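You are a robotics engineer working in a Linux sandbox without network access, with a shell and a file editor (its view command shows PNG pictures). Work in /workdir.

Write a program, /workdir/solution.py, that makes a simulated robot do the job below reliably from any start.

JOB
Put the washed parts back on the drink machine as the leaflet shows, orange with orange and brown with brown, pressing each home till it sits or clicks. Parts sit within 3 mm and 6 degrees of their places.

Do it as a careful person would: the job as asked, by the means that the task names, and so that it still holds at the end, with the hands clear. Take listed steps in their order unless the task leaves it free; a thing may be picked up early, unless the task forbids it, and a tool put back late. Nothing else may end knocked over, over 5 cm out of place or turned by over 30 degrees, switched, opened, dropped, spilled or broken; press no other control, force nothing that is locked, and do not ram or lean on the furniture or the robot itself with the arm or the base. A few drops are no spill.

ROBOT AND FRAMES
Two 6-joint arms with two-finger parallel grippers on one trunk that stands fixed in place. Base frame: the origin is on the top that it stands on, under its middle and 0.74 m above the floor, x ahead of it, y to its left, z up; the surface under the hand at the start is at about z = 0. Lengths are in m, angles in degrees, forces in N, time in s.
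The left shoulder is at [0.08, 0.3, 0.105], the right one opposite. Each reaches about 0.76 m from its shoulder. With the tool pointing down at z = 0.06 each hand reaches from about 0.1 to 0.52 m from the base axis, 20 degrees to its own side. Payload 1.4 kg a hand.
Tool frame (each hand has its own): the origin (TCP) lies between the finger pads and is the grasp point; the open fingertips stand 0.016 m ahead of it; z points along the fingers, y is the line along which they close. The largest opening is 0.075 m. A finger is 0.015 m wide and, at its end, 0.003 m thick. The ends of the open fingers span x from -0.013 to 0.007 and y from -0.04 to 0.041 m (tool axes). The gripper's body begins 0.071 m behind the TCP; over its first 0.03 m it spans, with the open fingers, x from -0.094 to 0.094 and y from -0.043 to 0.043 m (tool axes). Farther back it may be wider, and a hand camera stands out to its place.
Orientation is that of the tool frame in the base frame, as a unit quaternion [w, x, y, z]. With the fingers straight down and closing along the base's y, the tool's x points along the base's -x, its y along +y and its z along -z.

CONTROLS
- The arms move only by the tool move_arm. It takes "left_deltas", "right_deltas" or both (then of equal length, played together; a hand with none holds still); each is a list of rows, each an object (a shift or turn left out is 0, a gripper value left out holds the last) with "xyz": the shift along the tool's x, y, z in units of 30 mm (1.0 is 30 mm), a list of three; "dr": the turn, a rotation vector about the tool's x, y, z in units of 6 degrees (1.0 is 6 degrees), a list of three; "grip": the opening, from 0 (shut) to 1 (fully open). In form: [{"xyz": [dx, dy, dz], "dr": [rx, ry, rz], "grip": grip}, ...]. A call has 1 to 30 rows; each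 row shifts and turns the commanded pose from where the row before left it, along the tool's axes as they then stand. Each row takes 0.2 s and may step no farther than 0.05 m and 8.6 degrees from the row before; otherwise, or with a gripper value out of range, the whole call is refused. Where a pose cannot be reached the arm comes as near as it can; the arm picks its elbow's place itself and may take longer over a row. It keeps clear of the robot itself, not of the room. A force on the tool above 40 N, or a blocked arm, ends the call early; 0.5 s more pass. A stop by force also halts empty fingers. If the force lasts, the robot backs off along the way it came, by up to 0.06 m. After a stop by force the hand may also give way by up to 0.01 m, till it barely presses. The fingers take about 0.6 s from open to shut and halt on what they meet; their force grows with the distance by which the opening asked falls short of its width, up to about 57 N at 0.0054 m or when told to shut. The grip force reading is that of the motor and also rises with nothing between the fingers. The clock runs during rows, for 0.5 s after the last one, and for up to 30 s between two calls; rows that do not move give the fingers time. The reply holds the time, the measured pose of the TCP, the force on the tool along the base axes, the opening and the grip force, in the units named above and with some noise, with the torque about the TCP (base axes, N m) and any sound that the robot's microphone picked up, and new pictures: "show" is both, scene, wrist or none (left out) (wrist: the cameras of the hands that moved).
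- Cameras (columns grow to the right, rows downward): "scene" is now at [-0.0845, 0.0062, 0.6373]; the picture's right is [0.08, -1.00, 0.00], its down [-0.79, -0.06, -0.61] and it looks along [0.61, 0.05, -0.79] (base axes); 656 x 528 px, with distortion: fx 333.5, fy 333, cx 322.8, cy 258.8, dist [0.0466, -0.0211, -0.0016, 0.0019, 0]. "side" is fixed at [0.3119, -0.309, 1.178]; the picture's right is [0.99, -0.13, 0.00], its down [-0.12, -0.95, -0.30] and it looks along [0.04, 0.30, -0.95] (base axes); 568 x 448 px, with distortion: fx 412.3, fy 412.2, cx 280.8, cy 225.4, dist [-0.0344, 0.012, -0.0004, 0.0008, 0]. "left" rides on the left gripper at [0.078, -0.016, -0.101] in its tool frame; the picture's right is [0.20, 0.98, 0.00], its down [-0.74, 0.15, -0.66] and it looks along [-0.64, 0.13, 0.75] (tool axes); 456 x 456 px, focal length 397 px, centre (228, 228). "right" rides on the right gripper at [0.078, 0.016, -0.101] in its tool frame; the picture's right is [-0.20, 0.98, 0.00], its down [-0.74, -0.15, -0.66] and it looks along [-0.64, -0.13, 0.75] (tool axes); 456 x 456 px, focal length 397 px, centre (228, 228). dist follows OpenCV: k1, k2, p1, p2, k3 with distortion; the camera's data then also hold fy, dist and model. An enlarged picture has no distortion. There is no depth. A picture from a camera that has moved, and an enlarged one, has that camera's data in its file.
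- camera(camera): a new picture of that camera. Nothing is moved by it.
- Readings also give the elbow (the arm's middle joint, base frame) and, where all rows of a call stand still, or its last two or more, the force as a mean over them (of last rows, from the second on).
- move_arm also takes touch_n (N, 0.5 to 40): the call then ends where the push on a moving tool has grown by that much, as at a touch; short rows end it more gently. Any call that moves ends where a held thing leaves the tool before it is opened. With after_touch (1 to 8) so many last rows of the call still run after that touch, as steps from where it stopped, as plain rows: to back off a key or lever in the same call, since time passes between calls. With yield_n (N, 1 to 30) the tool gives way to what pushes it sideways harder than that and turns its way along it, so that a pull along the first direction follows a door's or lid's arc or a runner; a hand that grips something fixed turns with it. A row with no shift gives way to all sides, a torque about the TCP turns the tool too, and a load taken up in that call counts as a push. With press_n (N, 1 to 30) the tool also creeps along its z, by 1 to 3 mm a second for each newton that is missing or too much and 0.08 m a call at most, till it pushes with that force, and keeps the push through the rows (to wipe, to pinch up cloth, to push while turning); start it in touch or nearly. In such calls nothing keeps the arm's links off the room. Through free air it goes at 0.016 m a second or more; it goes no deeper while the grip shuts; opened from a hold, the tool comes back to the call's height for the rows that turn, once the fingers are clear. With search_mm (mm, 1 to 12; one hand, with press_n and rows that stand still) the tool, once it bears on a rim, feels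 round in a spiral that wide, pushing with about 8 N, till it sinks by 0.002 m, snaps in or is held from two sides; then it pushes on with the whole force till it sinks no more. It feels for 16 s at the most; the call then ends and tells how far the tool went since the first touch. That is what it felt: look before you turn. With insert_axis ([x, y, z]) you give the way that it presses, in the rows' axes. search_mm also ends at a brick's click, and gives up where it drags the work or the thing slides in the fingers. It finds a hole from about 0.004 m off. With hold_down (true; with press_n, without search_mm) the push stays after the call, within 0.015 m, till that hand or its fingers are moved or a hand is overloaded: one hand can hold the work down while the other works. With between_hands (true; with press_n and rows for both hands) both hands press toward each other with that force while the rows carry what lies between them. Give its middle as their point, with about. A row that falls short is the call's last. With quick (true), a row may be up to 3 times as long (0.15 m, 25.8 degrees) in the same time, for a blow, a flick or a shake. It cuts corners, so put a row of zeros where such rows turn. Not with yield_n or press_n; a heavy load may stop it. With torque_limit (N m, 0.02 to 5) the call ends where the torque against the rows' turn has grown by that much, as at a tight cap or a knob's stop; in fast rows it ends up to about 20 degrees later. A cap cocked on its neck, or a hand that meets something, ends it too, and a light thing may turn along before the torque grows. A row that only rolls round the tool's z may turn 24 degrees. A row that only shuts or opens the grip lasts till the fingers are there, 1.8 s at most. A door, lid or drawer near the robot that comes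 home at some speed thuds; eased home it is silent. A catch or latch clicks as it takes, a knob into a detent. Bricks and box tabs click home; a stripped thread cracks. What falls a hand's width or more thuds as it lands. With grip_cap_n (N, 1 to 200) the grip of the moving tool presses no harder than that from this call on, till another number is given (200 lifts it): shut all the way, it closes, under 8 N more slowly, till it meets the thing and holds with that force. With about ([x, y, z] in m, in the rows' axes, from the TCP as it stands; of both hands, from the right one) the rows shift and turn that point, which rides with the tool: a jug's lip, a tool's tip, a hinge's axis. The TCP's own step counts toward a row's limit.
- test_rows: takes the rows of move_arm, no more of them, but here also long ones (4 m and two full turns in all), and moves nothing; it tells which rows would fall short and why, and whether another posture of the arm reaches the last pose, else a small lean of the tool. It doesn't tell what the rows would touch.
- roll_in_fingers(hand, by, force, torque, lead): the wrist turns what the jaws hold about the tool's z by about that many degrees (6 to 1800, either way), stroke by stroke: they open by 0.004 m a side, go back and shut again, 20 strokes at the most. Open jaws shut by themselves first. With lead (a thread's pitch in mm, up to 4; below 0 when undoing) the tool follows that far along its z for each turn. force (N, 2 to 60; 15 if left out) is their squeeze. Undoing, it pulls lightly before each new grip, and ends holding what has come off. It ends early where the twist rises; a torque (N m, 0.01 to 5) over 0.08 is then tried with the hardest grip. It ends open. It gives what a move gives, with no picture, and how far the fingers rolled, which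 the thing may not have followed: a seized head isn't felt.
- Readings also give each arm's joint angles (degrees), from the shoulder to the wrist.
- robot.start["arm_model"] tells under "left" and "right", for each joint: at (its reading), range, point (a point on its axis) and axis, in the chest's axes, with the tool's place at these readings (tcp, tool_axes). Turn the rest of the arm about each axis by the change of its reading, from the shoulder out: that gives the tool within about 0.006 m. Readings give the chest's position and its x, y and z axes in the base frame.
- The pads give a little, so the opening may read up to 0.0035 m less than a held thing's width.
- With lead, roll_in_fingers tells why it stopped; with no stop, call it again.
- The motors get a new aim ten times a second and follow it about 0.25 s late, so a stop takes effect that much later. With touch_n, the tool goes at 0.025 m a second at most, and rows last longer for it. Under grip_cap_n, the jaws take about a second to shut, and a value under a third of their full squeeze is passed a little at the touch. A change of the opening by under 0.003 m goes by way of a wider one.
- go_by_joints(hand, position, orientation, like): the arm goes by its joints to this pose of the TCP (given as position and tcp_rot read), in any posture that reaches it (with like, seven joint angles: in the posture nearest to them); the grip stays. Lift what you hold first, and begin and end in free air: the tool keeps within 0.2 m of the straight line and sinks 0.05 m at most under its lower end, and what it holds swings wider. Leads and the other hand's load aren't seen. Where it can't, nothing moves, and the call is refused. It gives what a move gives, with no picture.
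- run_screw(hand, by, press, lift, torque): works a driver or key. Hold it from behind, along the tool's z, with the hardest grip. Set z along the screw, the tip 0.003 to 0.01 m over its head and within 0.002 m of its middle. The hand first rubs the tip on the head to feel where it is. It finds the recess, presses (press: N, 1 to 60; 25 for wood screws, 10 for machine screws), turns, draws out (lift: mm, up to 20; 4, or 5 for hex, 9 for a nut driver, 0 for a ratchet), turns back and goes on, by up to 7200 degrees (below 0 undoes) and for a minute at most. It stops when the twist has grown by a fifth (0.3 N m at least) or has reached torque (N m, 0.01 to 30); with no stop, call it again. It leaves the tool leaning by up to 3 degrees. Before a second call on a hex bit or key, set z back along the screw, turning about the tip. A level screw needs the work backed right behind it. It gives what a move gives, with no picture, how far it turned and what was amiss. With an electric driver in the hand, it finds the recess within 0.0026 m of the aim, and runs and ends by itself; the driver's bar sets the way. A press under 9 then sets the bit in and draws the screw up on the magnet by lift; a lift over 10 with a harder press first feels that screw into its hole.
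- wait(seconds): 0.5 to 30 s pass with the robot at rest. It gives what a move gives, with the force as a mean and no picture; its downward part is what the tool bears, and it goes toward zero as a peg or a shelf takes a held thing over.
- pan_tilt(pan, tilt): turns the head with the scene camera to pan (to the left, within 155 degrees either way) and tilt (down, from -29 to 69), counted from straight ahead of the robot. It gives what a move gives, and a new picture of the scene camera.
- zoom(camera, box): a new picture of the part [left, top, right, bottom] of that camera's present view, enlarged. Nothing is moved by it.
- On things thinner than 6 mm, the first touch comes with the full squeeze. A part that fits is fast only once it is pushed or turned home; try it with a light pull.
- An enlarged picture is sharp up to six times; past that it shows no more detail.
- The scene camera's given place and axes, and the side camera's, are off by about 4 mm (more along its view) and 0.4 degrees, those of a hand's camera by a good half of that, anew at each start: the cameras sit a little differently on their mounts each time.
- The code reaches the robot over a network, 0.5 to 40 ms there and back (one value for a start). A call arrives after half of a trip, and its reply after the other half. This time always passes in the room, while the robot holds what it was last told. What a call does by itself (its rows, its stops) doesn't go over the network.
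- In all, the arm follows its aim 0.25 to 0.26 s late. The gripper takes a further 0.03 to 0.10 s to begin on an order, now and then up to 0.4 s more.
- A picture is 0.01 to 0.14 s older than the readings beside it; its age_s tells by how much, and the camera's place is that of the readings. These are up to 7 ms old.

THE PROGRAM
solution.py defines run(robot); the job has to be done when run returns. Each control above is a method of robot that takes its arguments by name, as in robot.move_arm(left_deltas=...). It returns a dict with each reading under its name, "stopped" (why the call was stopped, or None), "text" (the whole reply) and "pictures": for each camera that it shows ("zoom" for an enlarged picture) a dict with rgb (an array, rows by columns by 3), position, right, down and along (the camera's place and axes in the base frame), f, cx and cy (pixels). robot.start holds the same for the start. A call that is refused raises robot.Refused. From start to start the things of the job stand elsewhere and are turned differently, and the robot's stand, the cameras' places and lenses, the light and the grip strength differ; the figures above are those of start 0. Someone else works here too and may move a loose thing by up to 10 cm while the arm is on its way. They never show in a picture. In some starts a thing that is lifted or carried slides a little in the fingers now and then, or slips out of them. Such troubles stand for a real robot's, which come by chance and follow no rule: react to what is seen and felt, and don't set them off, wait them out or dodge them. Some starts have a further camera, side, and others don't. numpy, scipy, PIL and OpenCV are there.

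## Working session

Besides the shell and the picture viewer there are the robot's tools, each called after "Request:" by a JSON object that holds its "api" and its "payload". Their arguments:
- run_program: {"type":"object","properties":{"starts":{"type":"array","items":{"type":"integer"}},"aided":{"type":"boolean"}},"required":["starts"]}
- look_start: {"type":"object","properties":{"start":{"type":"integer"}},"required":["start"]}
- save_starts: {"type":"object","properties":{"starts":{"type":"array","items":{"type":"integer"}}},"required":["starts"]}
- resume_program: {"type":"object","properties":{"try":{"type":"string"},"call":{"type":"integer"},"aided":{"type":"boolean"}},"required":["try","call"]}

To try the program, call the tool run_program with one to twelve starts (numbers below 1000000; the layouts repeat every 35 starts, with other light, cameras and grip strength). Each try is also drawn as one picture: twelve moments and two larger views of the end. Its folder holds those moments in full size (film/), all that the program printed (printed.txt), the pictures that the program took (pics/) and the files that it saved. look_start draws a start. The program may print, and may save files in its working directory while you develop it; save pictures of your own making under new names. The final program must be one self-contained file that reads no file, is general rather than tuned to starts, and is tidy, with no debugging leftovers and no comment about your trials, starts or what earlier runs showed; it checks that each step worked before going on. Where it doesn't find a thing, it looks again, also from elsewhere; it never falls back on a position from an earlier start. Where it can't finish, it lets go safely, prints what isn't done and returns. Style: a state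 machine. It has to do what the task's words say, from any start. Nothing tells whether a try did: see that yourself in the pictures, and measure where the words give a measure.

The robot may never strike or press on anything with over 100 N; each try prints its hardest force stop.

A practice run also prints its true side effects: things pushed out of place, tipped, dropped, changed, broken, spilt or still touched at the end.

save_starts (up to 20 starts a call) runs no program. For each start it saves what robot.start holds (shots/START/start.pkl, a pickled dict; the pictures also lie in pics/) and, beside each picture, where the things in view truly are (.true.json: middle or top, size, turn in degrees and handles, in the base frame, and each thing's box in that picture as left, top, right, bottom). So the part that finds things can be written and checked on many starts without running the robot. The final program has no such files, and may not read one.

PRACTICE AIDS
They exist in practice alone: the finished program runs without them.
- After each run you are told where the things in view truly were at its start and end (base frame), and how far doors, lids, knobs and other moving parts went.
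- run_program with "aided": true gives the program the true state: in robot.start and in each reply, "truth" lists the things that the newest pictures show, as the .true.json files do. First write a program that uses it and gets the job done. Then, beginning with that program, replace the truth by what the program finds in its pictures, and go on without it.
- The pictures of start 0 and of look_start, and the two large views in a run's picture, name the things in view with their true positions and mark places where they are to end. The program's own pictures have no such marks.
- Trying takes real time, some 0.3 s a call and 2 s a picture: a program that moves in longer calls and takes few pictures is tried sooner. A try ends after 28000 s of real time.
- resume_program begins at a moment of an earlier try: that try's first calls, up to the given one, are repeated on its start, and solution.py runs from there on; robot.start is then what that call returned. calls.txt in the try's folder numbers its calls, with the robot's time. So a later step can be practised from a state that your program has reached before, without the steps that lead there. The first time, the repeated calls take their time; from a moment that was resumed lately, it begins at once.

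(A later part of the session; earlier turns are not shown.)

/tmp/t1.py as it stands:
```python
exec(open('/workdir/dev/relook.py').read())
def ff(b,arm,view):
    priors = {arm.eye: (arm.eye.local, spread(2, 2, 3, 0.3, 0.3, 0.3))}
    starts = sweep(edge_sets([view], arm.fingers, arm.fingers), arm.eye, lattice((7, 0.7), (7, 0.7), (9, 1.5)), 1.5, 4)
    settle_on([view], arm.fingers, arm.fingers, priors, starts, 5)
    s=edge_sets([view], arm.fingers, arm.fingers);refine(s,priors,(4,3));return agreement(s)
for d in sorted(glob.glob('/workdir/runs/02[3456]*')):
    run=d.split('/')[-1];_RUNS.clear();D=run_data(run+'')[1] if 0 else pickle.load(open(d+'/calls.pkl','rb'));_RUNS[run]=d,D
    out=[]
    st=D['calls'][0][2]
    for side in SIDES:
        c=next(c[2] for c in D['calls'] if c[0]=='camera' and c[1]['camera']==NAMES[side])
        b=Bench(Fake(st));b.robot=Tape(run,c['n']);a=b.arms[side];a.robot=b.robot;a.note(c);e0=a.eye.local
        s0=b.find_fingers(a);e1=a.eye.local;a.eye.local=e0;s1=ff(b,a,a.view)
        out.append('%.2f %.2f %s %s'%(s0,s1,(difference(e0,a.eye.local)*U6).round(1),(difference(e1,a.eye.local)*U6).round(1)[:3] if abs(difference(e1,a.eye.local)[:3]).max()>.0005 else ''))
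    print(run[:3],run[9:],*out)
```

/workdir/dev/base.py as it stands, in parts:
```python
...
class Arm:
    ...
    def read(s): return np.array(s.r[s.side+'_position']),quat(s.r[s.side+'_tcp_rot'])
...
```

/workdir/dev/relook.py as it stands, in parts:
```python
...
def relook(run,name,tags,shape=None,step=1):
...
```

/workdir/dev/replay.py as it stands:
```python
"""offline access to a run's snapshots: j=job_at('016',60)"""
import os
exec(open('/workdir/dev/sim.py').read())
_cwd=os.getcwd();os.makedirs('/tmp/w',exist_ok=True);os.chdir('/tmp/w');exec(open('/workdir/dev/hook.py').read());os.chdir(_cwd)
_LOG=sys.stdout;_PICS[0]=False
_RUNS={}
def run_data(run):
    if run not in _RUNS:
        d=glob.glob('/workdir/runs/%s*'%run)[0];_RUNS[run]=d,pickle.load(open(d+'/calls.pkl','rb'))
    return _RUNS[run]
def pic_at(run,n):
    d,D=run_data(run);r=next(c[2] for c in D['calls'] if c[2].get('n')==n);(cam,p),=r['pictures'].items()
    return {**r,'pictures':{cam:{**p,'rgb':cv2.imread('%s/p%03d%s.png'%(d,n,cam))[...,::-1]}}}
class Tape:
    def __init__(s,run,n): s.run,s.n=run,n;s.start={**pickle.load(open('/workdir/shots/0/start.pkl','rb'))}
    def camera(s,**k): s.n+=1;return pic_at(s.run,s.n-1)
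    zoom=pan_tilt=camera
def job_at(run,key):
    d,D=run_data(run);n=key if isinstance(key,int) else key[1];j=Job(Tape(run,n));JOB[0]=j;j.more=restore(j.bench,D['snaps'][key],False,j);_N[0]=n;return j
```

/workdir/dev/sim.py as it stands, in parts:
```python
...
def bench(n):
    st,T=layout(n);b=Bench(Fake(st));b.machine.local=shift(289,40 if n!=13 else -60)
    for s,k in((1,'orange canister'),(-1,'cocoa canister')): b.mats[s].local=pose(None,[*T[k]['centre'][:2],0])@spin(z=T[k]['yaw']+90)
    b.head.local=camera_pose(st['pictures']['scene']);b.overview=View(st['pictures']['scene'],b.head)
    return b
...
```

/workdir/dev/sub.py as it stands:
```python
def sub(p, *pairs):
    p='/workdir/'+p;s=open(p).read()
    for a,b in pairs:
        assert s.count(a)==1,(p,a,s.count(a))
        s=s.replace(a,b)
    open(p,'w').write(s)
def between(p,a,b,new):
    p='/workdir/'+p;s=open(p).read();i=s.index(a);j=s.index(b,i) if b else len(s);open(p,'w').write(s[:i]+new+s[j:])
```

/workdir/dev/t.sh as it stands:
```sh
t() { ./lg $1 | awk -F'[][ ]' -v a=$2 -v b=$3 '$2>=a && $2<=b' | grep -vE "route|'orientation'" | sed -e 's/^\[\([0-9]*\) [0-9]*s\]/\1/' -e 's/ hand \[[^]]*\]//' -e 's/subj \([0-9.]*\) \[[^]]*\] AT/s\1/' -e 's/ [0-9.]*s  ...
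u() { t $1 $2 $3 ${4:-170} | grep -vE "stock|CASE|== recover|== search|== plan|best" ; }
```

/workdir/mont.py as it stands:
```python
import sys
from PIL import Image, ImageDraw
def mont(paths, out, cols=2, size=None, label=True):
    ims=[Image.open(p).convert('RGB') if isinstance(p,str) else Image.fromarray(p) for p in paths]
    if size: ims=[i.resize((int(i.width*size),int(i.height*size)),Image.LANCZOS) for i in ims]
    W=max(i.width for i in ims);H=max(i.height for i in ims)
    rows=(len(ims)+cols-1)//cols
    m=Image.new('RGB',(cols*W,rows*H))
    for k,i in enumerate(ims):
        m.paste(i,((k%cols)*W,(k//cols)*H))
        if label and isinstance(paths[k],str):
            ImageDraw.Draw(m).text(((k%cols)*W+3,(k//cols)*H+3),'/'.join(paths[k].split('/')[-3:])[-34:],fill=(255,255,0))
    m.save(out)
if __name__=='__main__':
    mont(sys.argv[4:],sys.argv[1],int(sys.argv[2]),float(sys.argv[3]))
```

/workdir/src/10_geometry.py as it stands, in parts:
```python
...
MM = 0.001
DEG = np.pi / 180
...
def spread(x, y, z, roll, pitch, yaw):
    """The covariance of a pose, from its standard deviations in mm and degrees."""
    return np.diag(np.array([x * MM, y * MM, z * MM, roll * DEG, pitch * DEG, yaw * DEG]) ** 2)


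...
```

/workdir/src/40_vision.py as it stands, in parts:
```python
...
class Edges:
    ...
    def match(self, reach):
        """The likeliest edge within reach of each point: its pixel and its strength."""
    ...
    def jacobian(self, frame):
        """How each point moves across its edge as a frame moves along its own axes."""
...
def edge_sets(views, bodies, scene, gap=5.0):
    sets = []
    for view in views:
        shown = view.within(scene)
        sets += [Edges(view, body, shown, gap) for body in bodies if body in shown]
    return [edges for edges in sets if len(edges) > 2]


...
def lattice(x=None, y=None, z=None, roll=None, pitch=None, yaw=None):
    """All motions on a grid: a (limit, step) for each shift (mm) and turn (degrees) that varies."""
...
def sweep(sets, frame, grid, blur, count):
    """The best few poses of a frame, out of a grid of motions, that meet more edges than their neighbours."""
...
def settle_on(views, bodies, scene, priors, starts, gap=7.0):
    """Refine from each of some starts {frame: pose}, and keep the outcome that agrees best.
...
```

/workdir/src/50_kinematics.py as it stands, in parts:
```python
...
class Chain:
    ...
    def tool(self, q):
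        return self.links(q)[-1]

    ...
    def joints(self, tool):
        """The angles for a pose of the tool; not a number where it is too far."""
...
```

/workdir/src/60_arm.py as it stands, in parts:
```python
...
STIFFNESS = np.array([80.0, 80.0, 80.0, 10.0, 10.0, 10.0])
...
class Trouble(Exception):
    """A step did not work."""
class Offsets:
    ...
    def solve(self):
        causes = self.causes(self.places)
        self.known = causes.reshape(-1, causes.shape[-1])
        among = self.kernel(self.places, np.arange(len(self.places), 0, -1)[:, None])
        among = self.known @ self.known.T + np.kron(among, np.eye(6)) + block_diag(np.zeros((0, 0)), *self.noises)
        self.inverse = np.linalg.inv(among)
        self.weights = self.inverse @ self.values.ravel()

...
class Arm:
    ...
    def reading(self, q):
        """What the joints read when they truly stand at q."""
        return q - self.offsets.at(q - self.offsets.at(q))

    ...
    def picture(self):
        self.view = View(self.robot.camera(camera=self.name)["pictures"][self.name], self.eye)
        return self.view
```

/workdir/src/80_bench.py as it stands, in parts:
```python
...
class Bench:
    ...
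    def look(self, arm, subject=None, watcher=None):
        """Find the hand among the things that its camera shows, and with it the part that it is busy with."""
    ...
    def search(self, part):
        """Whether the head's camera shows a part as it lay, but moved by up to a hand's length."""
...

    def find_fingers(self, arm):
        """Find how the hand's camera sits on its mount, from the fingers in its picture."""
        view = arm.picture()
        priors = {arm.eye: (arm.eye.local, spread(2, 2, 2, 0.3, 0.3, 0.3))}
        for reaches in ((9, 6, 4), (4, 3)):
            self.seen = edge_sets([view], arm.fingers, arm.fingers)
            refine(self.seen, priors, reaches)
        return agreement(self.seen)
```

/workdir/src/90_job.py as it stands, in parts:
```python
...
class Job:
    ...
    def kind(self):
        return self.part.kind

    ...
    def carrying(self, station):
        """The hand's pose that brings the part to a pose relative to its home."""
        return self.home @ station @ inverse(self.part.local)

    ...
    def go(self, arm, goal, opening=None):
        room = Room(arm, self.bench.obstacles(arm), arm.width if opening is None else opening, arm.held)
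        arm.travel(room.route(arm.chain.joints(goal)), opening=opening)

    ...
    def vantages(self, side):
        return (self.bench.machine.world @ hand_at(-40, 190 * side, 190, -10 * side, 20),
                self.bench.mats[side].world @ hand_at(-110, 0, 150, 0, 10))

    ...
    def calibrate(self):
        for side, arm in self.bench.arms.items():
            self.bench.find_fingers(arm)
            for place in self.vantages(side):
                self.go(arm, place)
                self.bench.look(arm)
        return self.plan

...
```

```bash
cd /workdir; sed -i 's/a.note(c);//' /tmp/t1.py; python3 /tmp/t1.py | sed 's/  */ /g'
```

```text
023 1 0.75 0.76 [-0.5 0.5 2. -0. -0.1 -0.3] 0.70 0.70 [ 0.2 1.7 -3. 0.1 0. 0.2] 
023 2 0.76 0.76 [-0.2 1.9 -0. -0.1 -0. -0.3] 0.42 0.71 [ 0.5 0.4 5.4 -0.1 0.1 0.1] [ 1.3 -1. 5.5]
023 3 0.80 0.80 [-1.5 0.2 3.2 -0. -0.1 -0.2] 0.68 0.68 [0.3 2.4 1.6 0.1 0.1 0.3] 
023 4 0.78 0.78 [-1.5 -0.8 1.6 -0.2 0. 0.1] 0.68 0.69 [1.4 1.2 1.4 0. 0.3 0.2] 
024 10 0.41 0.79 [ 2. -1.8 8.2 0. -0.1 0.1] [ 2. -0.8 8. ] 0.75 0.76 [ 0.4 -2.4 -2.1 0. -0. 0.2] 
024 11 0.76 0.77 [-0.2 -0.8 3.6 0.1 0. -0.4] 0.71 0.72 [0.4 2. 2.5 0. 0.1 0.3] 
024 12 0.76 0.76 [-1.2 -0.9 -1.4 0.1 -0. -0.1] 0.40 0.73 [-0.5 -0.5 7.2 0.1 0. 0.1] [-0.8 -0.3 4.2]
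024 5 0.77 0.76 [ 0.1 0.3 1.3 -0.2 0.1 -0.1] 0.67 0.68 [-0.1 1.5 -6.5 -0.1 0.2 0.4] 
024 6 0.74 0.74 [-2.1 -0.5 -0.1 -0.1 -0.3 -0.4] 0.74 0.73 [-1.9 1.6 -0.2 -0.1 0.1 0.3] 
024 7 0.78 0.78 [ 0.1 1.2 1.3 -0. -0.1 -0.3] 0.66 0.66 [ 0.4 -0.3 -1.1 0. 0.1 0.3] 
024 8 0.77 0.77 [ 2.1 -1.6 1.5 0.1 -0.1 0. ] 0.70 0.70 [-0.4 0.1 -2.4 0. 0.1 0.1] 
024 9 0.73 0.73 [ 1.7 -2.8 5.2 0.3 0. -0.3] 0.71 0.70 [ 0.2 -0.6 2.4 0. 0. 0.1] 
025 13 0.82 0.82 [ 0.6 0.7 -0.7 -0.2 -0. -0.2] 0.67 0.67 [ 0.9 2.2 0.4 -0. 0.1 0.3] 
025 14 0.75 0.75 [ 0.6 -1.4 0.2 0.1 0. -0.2] 0.68 0.68 [ 0.2 0.6 0.9 -0.1 -0. 0.3] 
025 15 0.76 0.75 [ 0.8 0.3 5.7 0. -0.1 -0.2] 0.73 0.73 [-0.2 -0.5 1.5 0. 0. 0.3] 
025 16 0.77 0.77 [-1.2 -2.1 -1.3 0. -0.2 -0. ] 0.72 0.72 [-0.8 1.2 2.2 -0.1 -0.1 0.2] 
025 17 0.73 0.73 [ 1.1 0.2 2.4 -0.1 -0. -0.1] 0.73 0.72 [ 1. -1.7 0.2 0.1 -0. 0.1] 
025 18 0.76 0.76 [-0. -0.6 4.2 0.1 -0.1 -0.3] 0.69 0.69 [ 1.3 -0.2 2. -0.1 -0.1 0.2] 
025 19 0.79 0.79 [-0.9 -0.6 0.3 -0. -0.1 -0.3] 0.69 0.69 [-0.4 1.5 -2.2 -0. 0.1 0.3] 
025 6 0.74 0.74 [-2.1 -0.5 -0.1 -0.1 -0.3 -0.4] 0.74 0.74 [-2. 1.6 -0.2 -0.2 0.1 0.3] 
026 0 0.73 0.72 [ 0.8 -1.3 4.9 0. -0. -0.3] 0.11 0.73 [ 3.9 1.4 -0.2 -0. 0.1 0.1] [ 3.9 3.1 -0.9]
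026 13 0.81 0.81 [ 0.6 0.7 -0.7 -0.2 -0. -0.2] 0.67 0.67 [ 0.9 2.1 0.4 -0. 0. 0.3] 
026 14 0.74 0.74 [ 0.5 -1.4 0.2 0.1 0. -0.2] 0.69 0.69 [ 0.2 0.5 0.9 -0.1 -0. 0.3] 
026 15 0.76 0.76 [ 0.8 0.3 5.7 0. -0.1 -0.2] 0.72 0.72 [-0.2 -0.5 1.5 0. 0.1 0.3] 
026 16 0.77 0.77 [-1.2 -2.1 -1.3 0. -0.2 -0. ] 0.73 0.72 [-0.8 1.3 2.1 -0.1 -0.1 0.2] 
026 17 0.73 0.73 [ 1.1 0.2 2.4 -0.1 -0. -0.1] 0.72 0.72 [ 1. -1.7 0.2 0.1 -0. 0.1] 
026 18 0.76 0.76 [-0.1 -0.6 4.2 0.1 -0.1 -0.3] 0.69 0.69 [ 1.2 -0.2 2. -0.1 -0.1 0.2] 
026 19 0.79 0.79 [-0.9 -0.6 0.3 -0. -0.1 -0.3] 0.68 0.68 [-0.3 1.5 -2.1 -0. 0.1 0.3] 
```

```bash
cd /workdir; python3 - <<'E'
exec(open('dev/sub.py').read())
between('src/80_bench.py','    def find_fingers',None,'''    def find_fingers(self, arm):
        """Whether the fingers in the hand's picture tell how its camera sits on the mount."""
        views, before = [arm.picture()], arm.eye.local
        priors = {arm.eye: (before, spread(2, 2, 3, 0.3, 0.3, 0.3))}
        starts = sweep(edge_sets(views, arm.fingers, arm.fingers), arm.eye, lattice((8, 0.7), (8, 0.7), (14, 1.5)), 1.5, 4)
        for _ in range(2):
            score, starts = settle_on(views, arm.fingers, arm.fingers, priors, starts, 5)[0], [{}]
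        arm.eye.local = arm.eye.local if score > 0.5 else before
        return score > 0.5
''')
sub('src/90_job.py',("""            self.bench.find_fingers(arm)
            for place in self.vantages(side):
                self.go(arm, place)
                self.bench.look(arm)
""","""            found = self.bench.find_fingers(arm)
            for place in self.vantages(side):
                self.go(arm, place)
                found = found or self.bench.find_fingers(arm)
                self.bench.look(arm)
            if not found:
                raise Trouble("the fingers were not found in the picture")
"""))
E
python3 mont.py /tmp/m1.jpg 1 0.9 runs/026_start15/v046.jpg runs/026_start17/v063.jpg; . dev/t.sh; u 026_start15 20 70 150;
```

```text
20 l 0.47 subj 0.52 [2 1 0 0 0 0.3] T [232 259 0] -92,0 ERR [2.6 0.7 -0.3] 
23 l 0.43 subj 0.57 [-0.4 -0.2 0.1 0 0 -0.1] T [236 258 0] -92,0 ERR [-1.8 1.5 -0.2] GONE [left auger] 
23 == lift pan
25 l 0.4 subj 0.57 [0.4 0.4 0.7 0.6 -0.4 0.2] T [232 259 20] -92,2 ERR [-0.4 -0.4 3.5] GONE [left auger] 
25 == carry pan
27 r 0.69
32 l+ 0.69 s0.54 [-120.9 8.1 -1 -0.3 0.3 -0.7] T [-120 8 -2] -91,1 ERR [-1.1 0.1 0.7] 
32 == align pan
39 l+ 0.67 s0.44 [-112.8 0.7 -0.3 -0.3 -0.5 0.4] T [-109 2 1] -90,1 ERR [-4.1 -1.2 -1.6] 
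46 l+ 0.66 s0.41 [-111.2 -2.1 5 2.6 0.2 0.2] T [-106 1 4] -90,1 ERR [-5.4 -3.5 0.7] 
52 l+ 0.67 s0.44 [-110.3 2.1 2.4 -1.4 -0.6 -0.3] T [-106 3 2] -90,2 ERR [-4.6 -0.7 0.1] 
52 == enter pan
56 l+ 0.68 s0.46 [-101.2 -0.5 4.6 -1.2 0 -0.6] T [-96 -1 5] -90,1 ERR [-5.4 0.7 -0.7] 
56 == press pan
61 l+ 0.69 s0.42 [-43.4 0.3 4.1 -0.2 -0.6 0.3] T [-39 0 3] -90,1 ERR [-4.7 0.3 0.8] 
61 == release pan
63 == shove pan
67 l+ 0.65 s0.59 [-40.6 0.4 1.2 0.1 -1.1 0.1] T [-39 0 0] -90,0 ERR [-2 0.4 0.9] 
```

View /tmp/m1.jpg

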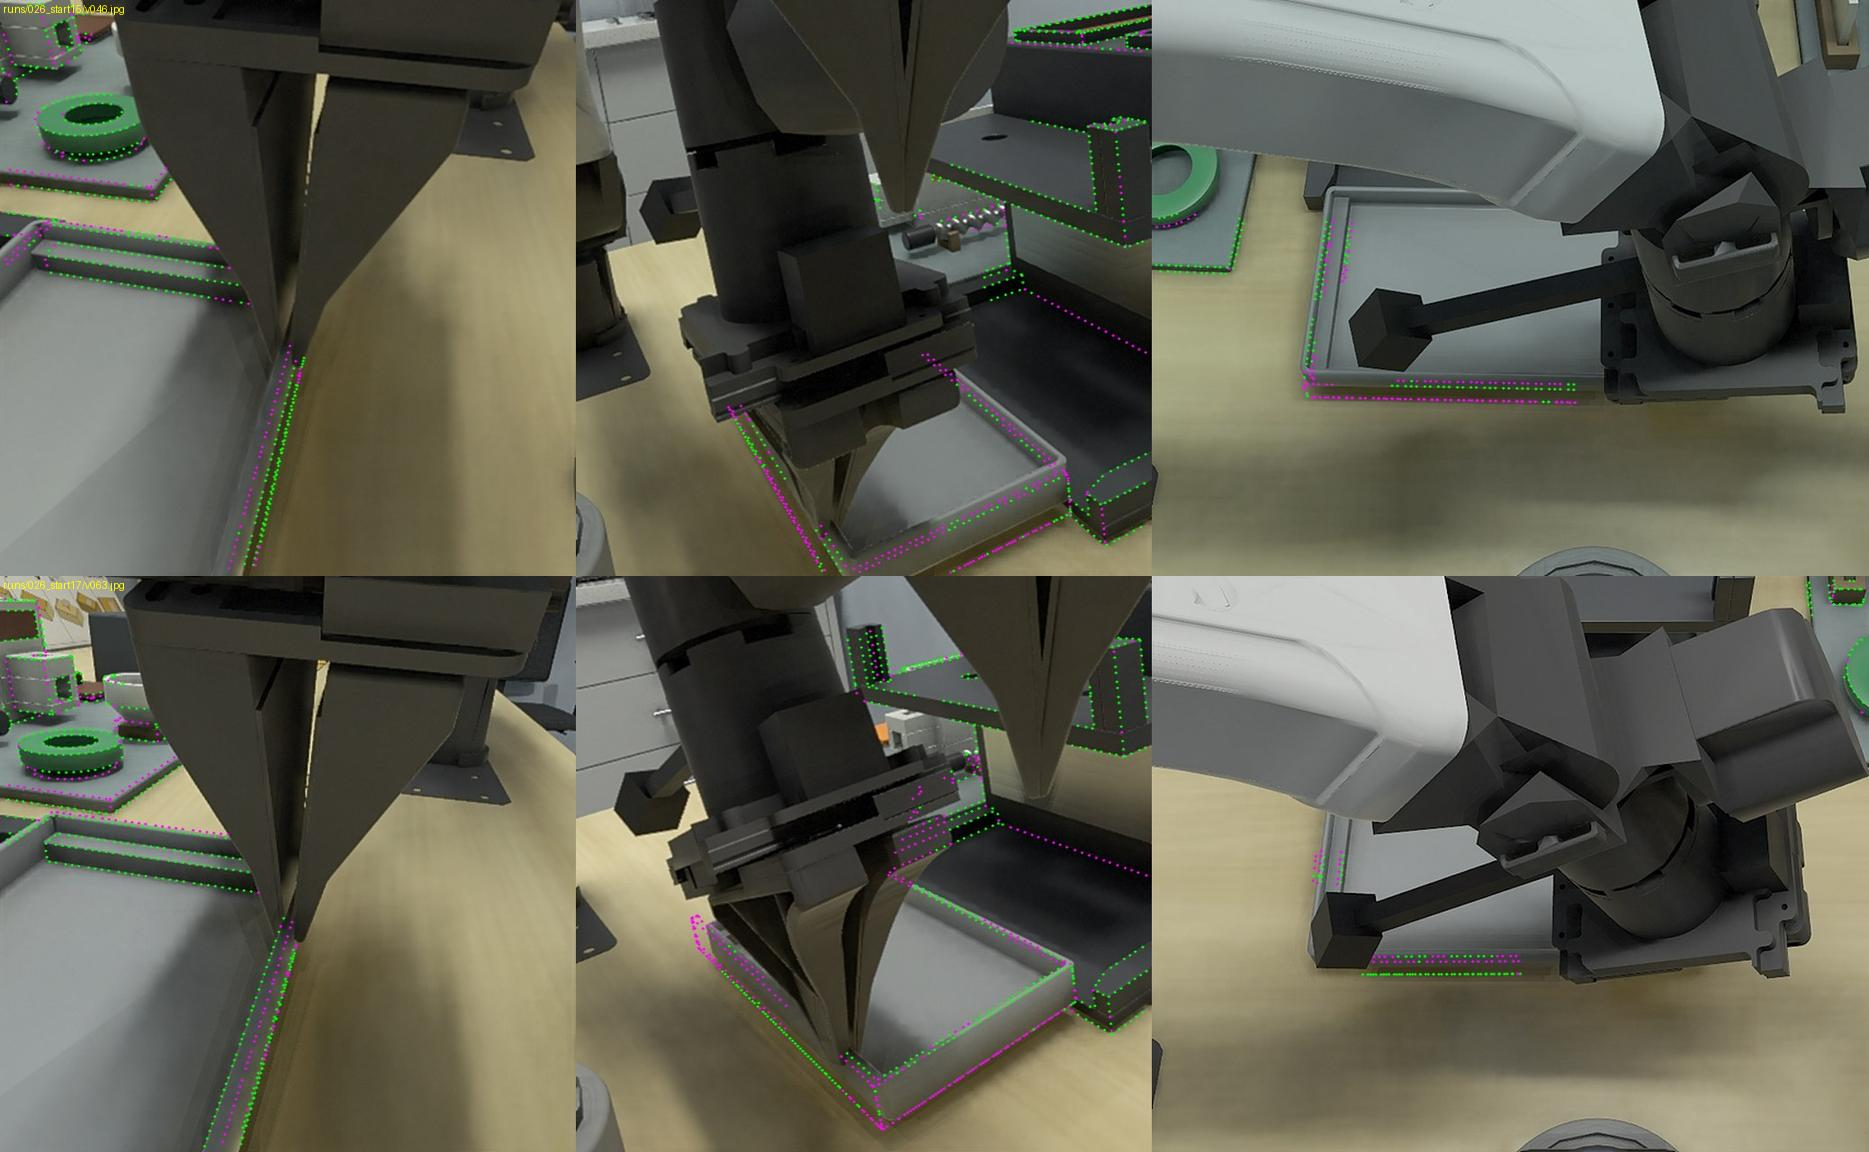

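```bash
cd /workdir; sed -i 's/^SL = 1$//; s/, SL, /, 0.4, /g; s/, SL)/, 0.4)/g' src/80_bench.py; sed -n 1,10p src/80_bench.py | head -8; grep -n "0.4" src/80_bench.py | head; for r in runs/02[346]*; do b=$(basename $r); ./lg $b | awk '/== (enter|press|align) panel/{n=substr($4,1,1); f=1; next} /==/{f=0} f&&/look/{e=$0; sub(/.*AT /,"",e); sub(/\].*TRUE off/,"]",e); sub(/yaw.*/,"",e); if(n!="a") printf "%s%s ", n,e} END{print ""}' | sed "s/^/$b /" | cut -c1-330; done | grep "\["
```

```text
# --------------------------------------------------------------------------
# The bench: all that is known of where things are, and how it is found out
# --------------------------------------------------------------------------


class Bench:
61:                         self.head: (self.head.local, spread(4, 4, 6, 0.4, 0.4, 0.4))})
100:            slack = spread(2, 0.7, 2, 0.4, 2, 0.4) if watcher else spread(0.3, 0.7, 0.3, 0.4, 1, 0.4)
164:            about, doubt = part.parent.world @ PAD, spread(8, 0.7, 8, 0.4, 12, 0.4)
185:        return score * min(0.4 + likeness(view, part, self.scene), 1)
194:        return self.adopt(part, view, *max(finds, key=lambda find: find[0]), 0.4)
023_start2 e[-0.6 0.9 28.3 -0.1 0.1 0.1] p[-1 0.6 0.5 0.6 0.3 0.2] 
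023_start3 e[-1.3 -11.2 30.6 -2 -0.7 -0.4] p[-7.7 -12.5 -10.2 -3.2 2.2 0.5] 
023_start4 e[0.2 1.1 28.7 0 -0.1 0.1] p[0 1 0.1 0.3 0 0 ] 
024_start10 e[-0.3 0.7 27.5 -0.1 0.1 -0.1] [0 0 27]  p[-0.2 0.7 0.3 0.3 0 -0.1] [0 0 0]  
024_start11 e[-0.1 0.1 29.3 -0.2 0.1 0 ] [0 0 29]  p[-0.8 0.9 -0.1 0.5 0.3 0.1] [0 0 0]  
024_start12 e[0 0.9 28.1 -0.3 0.1 0.1] [1 0 27]  p[-0.9 3.1 0.4 2.7 0.2 0.2] [0 0 0]  
024_start5 e[0.3 0.1 29.1 -0.1 0.1 0 ] [0 0 29]  p[-0.9 1.1 0.4 0.4 0.5 0.1] [0 0 0]  
024_start7 e[0.6 0.2 28.3 0.2 0 -0.1] [0 0 27]  p[-0.8 0.4 0.9 0.8 0.4 0 ] [0 0 0]  p[-0.8 0.9 1.6 0.9 -0.1 -0.1] [0 0 0]  p[-0.5 0.9 1.3 0.8 0 0 ] [0 0 0]  
024_start8 e[-0.1 0.5 27.7 -0.1 0.2 -0.1] [0 0 27]  p[-0.6 2 0.5 1.6 0.2 0 ] [0 0 0]  
024_start9 e[-0.2 0.8 28.9 0.1 0.1 0.1] [0 0 28]  p[-0.8 1 0.5 0.6 0.3 0.2] [0 0 0]  
026_start14 e[-0.1 0.9 29.6 0.1 0.1 0.1] [1 0 29]  p[-0.3 0.7 0.3 1 0.1 0.1] [0 0 0]  
026_start15 e[0.9 0.3 33 0.2 -0.3 -0.1] [0 -1 32]  e[-0.1 1 29.3 -0.2 0.2 0 ] [1 0 29]  p[-0.2 0.9 0.6 0.5 0.3 0 ] [0 0 0]  
026_start17 e[-0.5 0.7 29.4 -0.3 -0.2 0.2] [1 1 29]  p[-0.4 0.9 0.5 0.2 0 0 ] [0 0 0]  
026_start18 e[0.5 0.6 29.4 -0.1 0.1 0 ] [0 -1 29]  p[-0.6 0.9 1.1 0.5 0.4 0.1] [0 0 0]  p[-0.5 0.9 1 0 -0.2 -0.1] [0 0 0]  
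026_start19 e[0 0.4 31.3 0.4 -0.3 0.2] [0 0 31]  p[0.5 0.9 20.5 1.3 -6.4 0.3] [-1 1 20]  p[0.8 1.1 19.7 1.6 -7.2 0.4] [0 1 19]  p[1.5 0.9 19.3 0.6 -7.8 0.5] [0 1 19]  p[2.5 1.1 18.2 0.7 -9.1 0.5] [0 1 17]  e[0.7 0.1 32.8 0.6 -0.5 -0.1] [-1 -1 32]  e[-0.3 0.7 28.3 -0.1 0.2 -0.1] [0 0 28]  p[-1.7 0.7 0.8 0.2 0.6 0.3] [0 0 0]  
```

```bash
cd /workdir; cat > dev/gates.py <<'E'
import sys,re,glob,numpy as np
np.set_printoptions(precision=1,suppress=True,linewidth=200)
def seqs(pattern,name):
    for d in sorted(glob.glob('/workdir/runs/'+pattern)):
        st=None;rows=[]
        for l in open(d+'/log.txt'):
            m=re.match(r'\[(\d+) \d+s\] == (\w+) ?(.*)',l)
            if m: st=(m[2],m[3].strip(),int(m[1]))
            m=re.search(r'look (\w)\+.* AT \[([^\]]*)\]',l)
            if m and st and st[1].endswith(name): rows.append((st[0],st[1][0],m[1],np.array(m[2].split(),float),st[2]))
        yield d,rows
if __name__=='__main__':
    for d,rows in seqs(sys.argv[1],sys.argv[2]):
        for a,b in zip(rows,rows[1:]):
            if b[0]=='enter': print(d[-11:].replace('start',''),b[4],b[1],re.sub(r'\s+',' ','%s -> %s'%(a[3],b[3])))
E
python3 dev/gates.py "026*" chute | awk '{print}' | cut -c1-110 | grep -v "026_0 .* r "
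```

```text
/026_0 1010 l [ 0.4 0.2 40.4 -0.1 0.2 0.3] -> [ 0.2 -0.6 32.8 0.1 -0.2 -0.6]
/026_0 1019 l [-0.1 -0.3 11.6 0.1 -0.5 -0. ] -> [ 0.2 -0.2 3.6 0.1 -0. -0.5]
026_13 1423 r [-0.1 -0.1 40.3 -0.1 0.3 0.1] -> [ 0.2 -0.2 32.4 -0.3 0.4 0.1]
026_13 1433 r [-0.3 0.3 13. -0.1 0.1 0.2] -> [0. 0.2 3.7 0.1 0.5 0. ]
026_14 827 l [-0. -0.1 41.3 -0. 0.2 0.3] -> [-0.2 0.4 32.5 0.1 -0. 0.1]
026_14 836 l [-0.8 -0. 11.7 -0.4 0.5 -0.1] -> [ 0.5 -0.3 7.9 -0.1 -0.3 -0.2]
026_14 844 l [-0.6 -0.6 12.4 0.2 0. -0.6] -> [-0.3 -1.4 4. -0.3 -0.2 0.3]
026_14 915 r [ 0.5 -0.7 40.1 -0.1 0.3 -0.3] -> [-2.1 0.3 30.3 -0.5 0.5 0.5]
026_14 927 r [-0.6 0.3 11.5 -0.2 0.1 0.2] -> [ 0.4 0.2 3.8 -0.3 -0. 0.2]
026_15 901 l [ 0.5 0.2 41.5 -0.2 -0.1 0.3] -> [ 0.5 0.4 37.4 -0.7 -1.1 0.2]
026_15 909 l [ 0.1 0.1 42.3 -0.2 0.3 -0.1] -> [ 0.3 0.2 37.8 -0.8 -0.6 -0.1]
026_15 917 l [-0.8 -0.2 40.9 -0.2 0. 0. ] -> [-1.2 0.2 32.9 0.3 -0. -0. ]
026_15 930 l [ 0.2 -0.9 13.4 -0.4 -0.2 -0.1] -> [ 0. -0.5 5.3 -0.4 -0.1 -0.1]
026_15 976 r [-0.9 0.7 39.3 0.2 0.4 0.2] -> [-0.5 0.1 32.3 -0.2 0.2 -0.1]
026_15 989 r [-0.4 0.6 11.2 -0.3 0.3 0.1] -> [-0.1 0.7 5.1 0.4 0.1 0. ]
026_16 762 l [ 0.6 0.5 39.7 0. -0.1 -0. ] -> [ 0.6 0.2 37.7 -0.6 -1. 0.1]
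026_16 777 l [ 0.3 -0.2 42.7 -0.1 0.1 0.1] -> [ 0.4 -0.6 32.1 0.2 -0.4 0.1]
026_16 786 l [-0.4 -0.8 10.3 0.1 0. -0.4] -> [ 0.3 -0.4 5.4 0.2 -0. -0.2]
026_16 866 r [ 0.1 0.5 41. -0.1 0.2 -0.1] -> [-0.3 -0.2 39.9 0.4 0.3 -0. ]
026_16 885 r [-0.4 0.5 43.4 0.3 -0.1 0.1] -> [-0.5 1.7 40.4 1.1 -1. 0. ]
026_16 894 r [-0. -0.8 40.4 -0.4 -0.3 -0. ] -> [ 0.2 -0.7 40.3 0.8 -0.2 -0.1]
026_16 905 r [-1. -1. 41.4 0.1 0.3 0.1] -> [ 0.6 -0.8 40.4 0.9 -1.1 -0.1]
026_16 919 r [ 1.9 1.2 40.8 0. -0.4 -0. ] -> [ 2. 1.4 40.6 1.2 -0.2 -0.1]
026_16 935 r [-2.6 -0.6 40.7 0. 0.5 0. ] -> [-2.1 -0.2 40.1 0.6 -0.4 0. ]
026_16 944 r [ 1.8 -1.3 40.7 -0.3 -0.3 0.4] -> [ 2.6 -0.1 40.3 1.4 -0.5 0. ]
026_16 961 r [-4.3 1.8 42.1 -0.4 -0.3 -1.6] -> [ 3.3 3.5 38.7 1. -1. 1.4]
026_16 984 r [-1.1 -1.4 43.6 -0.3 -0.4 -0.1] -> [-0.9 -3.3 40.3 1. -0.3 -0. ]
026_16 998 r [ 3. -0. 41.3 0.2 -0.2 -0.2] -> [ 2.7 -0. 40.5 1. -0.4 -0.1]
026_16 1009 r [-2.6 1.5 40.6 -0. -0.5 0.4] -> [-2.1 3.2 40.7 0.9 -0.4 0.2]
026_16 1020 r [ 1.6 -1.9 40.8 -0. -0.4 0.1] -> [ 1.6 -1.9 40.5 1.8 -0.3 -0. ]
026_16 1048 r [ 0.2 2.2 40.5 -0.1 0.2 0.1] -> [ 1.3 2.3 40.5 0.9 -0.7 -0.1]
026_16 1061 r [-2.4 -2.2 43.7 -0.1 0.4 0. ] -> [-5. -1.2 40.5 0.5 0.1 -1.2]
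026_16 1085 r [ 2.5 -1.7 41.6 -0.4 -0.1 0.1] -> [ 2.7 -1.1 40.7 1.1 -0.3 0. ]
026_16 1100 r [-1.7 1.4 41.9 0. -0.2 -0.1] -> [-1.1 1.6 40.7 0.9 -0.7 0.1]
026_16 1114 r [-0.2 -3. 38.5 0.1 -0.4 -0. ] -> [-0. -3.1 40.5 0.6 -0.6 -0.1]
026_16 1127 r [ 1.1 1.7 41.9 -0.1 0.6 -0. ] -> [ 2.6 1.6 40.9 1.4 -0.5 -0.2]
026_16 1144 r [-3.1 1. 41.5 0.1 0.9 -0.2] -> [-2. -0.9 40.6 0.7 -0.9 -0.2]
026_16 1167 r [ 1.5 -1.5 40.8 0.2 -0.7 0. ] -> [ 2.4 -2.1 40.6 0.9 -0.5 -0.2]
026_16 1190 r [-0.5 1.7 43.7 0.2 0.7 -0.1] -> [ 0.4 1.5 40.4 0.9 -0.8 -0.2]
026_16 1201 r [-2. -2. 40.8 -0. -0.6 0.3] -> [ 0.1 -2.2 40.3 0.8 -0.6 -0.2]
026_16 1209 r [ 2.8 0.1 41.6 -0. -0. -0.2] -> [ 3.2 0.1 40.6 1.8 -0.9 0.2]
026_16 1218 r [-1.1 1. 39. 0.1 -0.3 -0.2] -> [-0.8 1.3 40.5 0.5 -0.8 -0.3]
026_17 807 l [-0.4 -0.2 41.3 -0.3 0.1 -0.1] -> [ 0.5 0.1 36.5 -0.6 -0.7 0. ]
026_17 816 l [ 0.2 -0.9 11.1 -0.2 -0.1 -0.3] -> [ 0.1 -0.4 3.9 0.1 -0. -0. ]
026_17 869 r [ 1. -1.5 40.5 -0.1 0. -0.3] -> [ 1.3 -1.4 39.3 0.9 -0.4 -0.8]
026_17 891 r [-0.4 2.3 41. -0. -0.3 1.7] -> [ 1.2 1.7 40.3 1.5 -1. 0. ]
026_17 904 r [-0.2 0.4 41.9 0.1 0.1 -0.1] -> [-0.7 0.5 31.7 0.2 0.1 0.7]
026_17 913 r [-0.2 0.5 12. -0.1 -0.3 -0. ] -> [-0.2 0.5 3.7 0.5 0.3 0. ]
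026_18 936 l [ 0.3 -0.4 40.6 -0.3 -0.2 0.1] -> [ 1. -0.4 40.5 -0.9 -0.8 -0. ]
026_18 947 l [-0.5 -0.4 40.7 -0.3 0.2 0.4] -> [ 1.3 -0.2 40.7 -1. -1.2 0. ]
026_18 955 l [-0.8 -0.6 41.4 0.1 0. -0.2] -> [-0.3 -0.5 40.7 -1.5 -1.3 -0. ]
026_18 964 l [ 0.3 -1. 40.6 0. 0.2 0.2] -> [ 0.7 -0.9 40.9 -1.4 -1.2 0.1]
026_18 979 l [ 1.2 1.6 42.7 -0.5 -0.2 0. ] -> [ 1.4 1.3 34. -0. -0.6 0. ]
026_18 1005 l [ 5.1 -3. 15.4 -0.9 -1.3 0.3] -> [ 5.7 -3.2 14.7 -1.8 -2.2 0.2]
026_18 1030 l [ 4.8 -2.6 15.7 -0.4 -1.1 0.2] -> [ 5.4 -2.5 14.6 -1.8 -2.2 0.3]
026_18 1055 l [ 4.9 -2.6 15.5 -0.9 -1.5 0.1] -> [ 4.9 -2.7 14.7 -1.7 -2.3 0.2]
026_18 1080 l [ 4.3 -3.5 15.8 -0.4 -1.2 0.4] -> [ 4.6 -3.6 14.9 -1.7 -2.1 0.3]
026_18 1110 l [ 5.8 -1.1 15.8 -0.3 -1.1 0.4] -> [ 6.3 -0.9 14.7 -1.6 -2.1 0.3]
026_18 1135 l [ 3.2 -1.5 15.8 -0.1 -1.3 0.3] -> [ 2.9 -1.4 14.5 -1.6 -2.6 0.5]
026_18 1160 l [ 5.5 -0.8 16.1 0.4 -0.9 0.4] -> [ 5.9 -1.2 14.9 -1.2 -2.1 -0.2]
026_18 1185 l [-3.3 0.5 8.6 -0.1 1.1 -0.4] -> [-1.1 0.2 2.6 -0.3 0.5 -0.1]
026_18 1232 r [-0.1 -0. 41.3 -0.4 -0.1 0.1] -> [ 0.1 0.5 40.2 0.8 -0.7 0.2]
026_18 1242 r [ 0.4 0.3 39.7 0. 0.1 0.2] -> [ 0.5 0.2 32.2 -0.1 0.8 0.2]
026_18 1252 r [ 1.2 -0.1 12.3 0.4 -0.1 0.1] -> [-0.3 0.6 4.6 0.1 0.1 0.2]
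026_19 996 l [ 0.5 -1.2 41.5 0.3 0.2 -0.1] -> [-0.4 0.2 32.4 0.4 -0.5 -0.2]
026_19 1006 l [-0.3 -0.3 12.7 -0.1 0.3 0.2] -> [ 0.2 -0.4 3.6 -0.3 -0.2 -0. ]
026_19 1052 r [-0.7 -0.1 41.6 0.2 0.2 -0.1] -> [-0.1 0.4 30.7 0. 0.6 0. ]
026_19 1062 r [ 0.7 -0.6 12.5 -0.3 -0. -0.1] -> [ 0.2 -0.3 2.7 0.1 0.1 -0.1]
```

```bash
cd /workdir; . dev/t.sh; t 026_start19 362 392 170; echo; t 026_start17 816 827 170; grep -n "heard" runs/026_start19/log.txt runs/026_start17/log.txt | grep pop | cut -c1-200
```

```text
366 r+ 0.76 s0.57 [0.3 0.6 21.6 -0.2 -0.7 0 ] T [0 1 22] -155,1 ERR [0.1 -0.3 -0.3] 
366 == enter right nozzle
370 r+ 0.77 s0.53 [1.5 -0.9 17.8 -0.5 0 -0.3] T [1 -1 18] -155,2 ERR [0.5 0.3 -0.1] 
370 == press right nozzle
375 r+ 0.75 s0.51 [-0.4 0 2.2 0.5 0.7 0 ] T [0 0 2] -155,2 ERR [-0.3 -0.2 0.2] 
380 r+ 0.76 s0.53 [0 0 2.2 0.8 0.4 -0.1] T [0 0 2] -155,2 ERR [0.1 -0.2 0.3] 
380 TROUBLE (it does not go all the way in) [press]
381 == recover right nozzle
384 r+ 0.75 s0.52 [-0.1 -0.1 2.4 1.1 0.7 -0.2] T [0 0 3] -155,2 ERR [0.1 -0.4 -0.5] 
384 == press right nozzle
386  r 13 t 1043.3 F [1.4, 2.1, -0.7] w 25.5/59 heard: snap
387  r 2 t 1044.2 F [0.7, 1.2, 1.9] w 25.5/59 heard: pop
387 == release right nozzle
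389 == check right nozzle
392 shifted right nozzle True 0.55 [-0.5 0.2 0.5 0.8 0.5 0 ] NOW [294 -11 122] up [0 0 1] T [0 0 2] -155,0 ERR [0.1 -0.1 0.4]
392 r+ 0.75 s0.65 [-0.1 0 2.4 0.2 0.2 0 ] T [0 0 2] -155,0 ERR [0 0 0.4] 
392 == plan left funnel
392 == pick left funnel grasp left 1.7 [-6 0 39 0 145 0] 53.8 False False

816 l+ 0.7 s0.77 [0.2 -0.9 11.1 -0.2 -0.1 -0.3] T [0 -1 11] -90,0 ERR [0.4 0.4 0.4] 
816 == enter left chute
820 l+ 0.71 s0.76 [0.1 -0.4 3.9 0.1 0 0 ] T [0 0 4] -90,0 ERR [0.4 -0.2 0.2] 
820 == press left chute
821  l 10 t 1302.5 F [0.6, -1.0, -0.7] w 40.2/51 heard: snap
822  l 2 t 1303.5 F [-0.2, 1.4, -2.0] w 40.2/50 heard: pop
822 == release left chute
824 == check left chute
827 l+ 0.73 s0.65 [0 -0.3 1.6 0.2 -0.3 -0.1] T [0 0 2] -90,0 ERR [0.1 -0.1 0 ] 
827 == plan right chute
827 == pick right chute grasp right 6.9 [-11 0 42 0 175 0] 40.8 [123 73 0 0 0 116] False
runs/026_start19/log.txt:428:[387 2048s]    . r 2  t 1044.2 F [0.7, 1.2, 1.9] w 25.5/59 heard: pop
runs/026_start19/log.txt:892:[807 3647s]    . l 27  t 1817.7 F [-0.4, 1.6, 0.2] w 14.3/59 heard: pop
runs/026_start17/log.txt:1001:[822 2315s]    . l 2  t 1303.5 F [-0.2, 1.4, -2.0] w 40.2/50 heard: pop
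```

```bash
cd /workdir; cat > /tmp/t1.py <<'E'
exec(open('/workdir/dev/relook.py').read())
for run,key in (('026_start19',384),('026_start17',820)):
    j=job_at(run,key);a=j.arm;J=a.chain.jacobian(a.read);R=a.chain.tool(a.read)[:3,:3]
    w=np.linalg.solve(J.T,a.trim*STIFFNESS);print('trim',a.trim/DEG,'force',R@w[:3],'shift',R@(J@a.trim)[:3]/MM)
    D=run_data(run)[1]
    for c in D['calls']:
        if key-5<=c[2].get('n',-1)<=key+4 and c[0]=='move_arm': print(c[2]['n'],np.array(c[2][a.name+'_position'])*1e3,c[2][a.name+'_force'],c[2].get('heard'))
    print('goal',a.chain.tool(a.reading(a.chain.joints(j.carrying(j.kind.rest))))[:3,3]/MM)
T=[]
for s in (0,13,14,15,16,17,18,19):
    run='026_start%d'%s;_RUNS.clear();D=run_data(run)[1]
    for k,v in D['snaps'].items():
        if isinstance(k,int) and pickle.loads(v)['more'].get('state')=='press':
            j=job_at(run,k);a=j.arm;J=a.chain.jacobian(a.read);R=a.chain.tool(a.read)[:3,:3]
            T.append((*(a.trim/DEG*[a.side,1,1,1,a.side,a.side]),*(R@np.linalg.solve(J.T,a.trim*STIFFNESS)[:3])))
T=np.array(T);print(len(T),T.mean(0),T.std(0),T.max(0),T.min(0),sep='\n')
E
python3 /tmp/t1.py
```

```text
trim [-0.06 -0.41  0.11  0.34  0.5   0.33] force [-1.31 -2.44 -0.18] shift [ 0.25 -2.62  1.64]
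386 [295.  -24.9 135. ] [1.4, 2.1, -0.7] snap
387 [295.6 -24.9 135.3] [0.7, 1.2, 1.9] pop
388 [295.6 -24.9 135.3] [0.7, 1.4, -1.2] None
goal [295.05 -24.25 133.19]
trim [ 0.03 -0.26 -0.22  0.41  0.41  0.16] force [-0.71 -0.05  1.46] shift [-0.28  1.81  2.34]
817 [299.6 100.6 215.7] [2.7, -5.2, 4.5] None
821 [299.2 100.7 213.4] [0.6, -1.0, -0.7] snap
822 [299.2 101.  213.4] [-0.2, 1.4, -2.0] pop
823 [299.  100.7 213.5] [-0.4, 2.0, -3.0] None
824 [283.4 102.7 256.4] [0.7, 1.5, -1.9] None
goal [299.46 101.01 211.75]
118
[ 0.01 -0.32 -0.04 -0.02 -0.04 -0.03 -0.87 -0.07 -0.32]
[0.18 0.27 0.28 0.28 0.39 0.16 1.6  2.84 2.44]
[ 0.43  0.33  0.66  0.66  0.97  0.35  4.33  9.05 12.86]
[-0.59 -0.97 -1.11 -0.64 -1.23 -0.45 -5.21 -6.54 -5.71]
```

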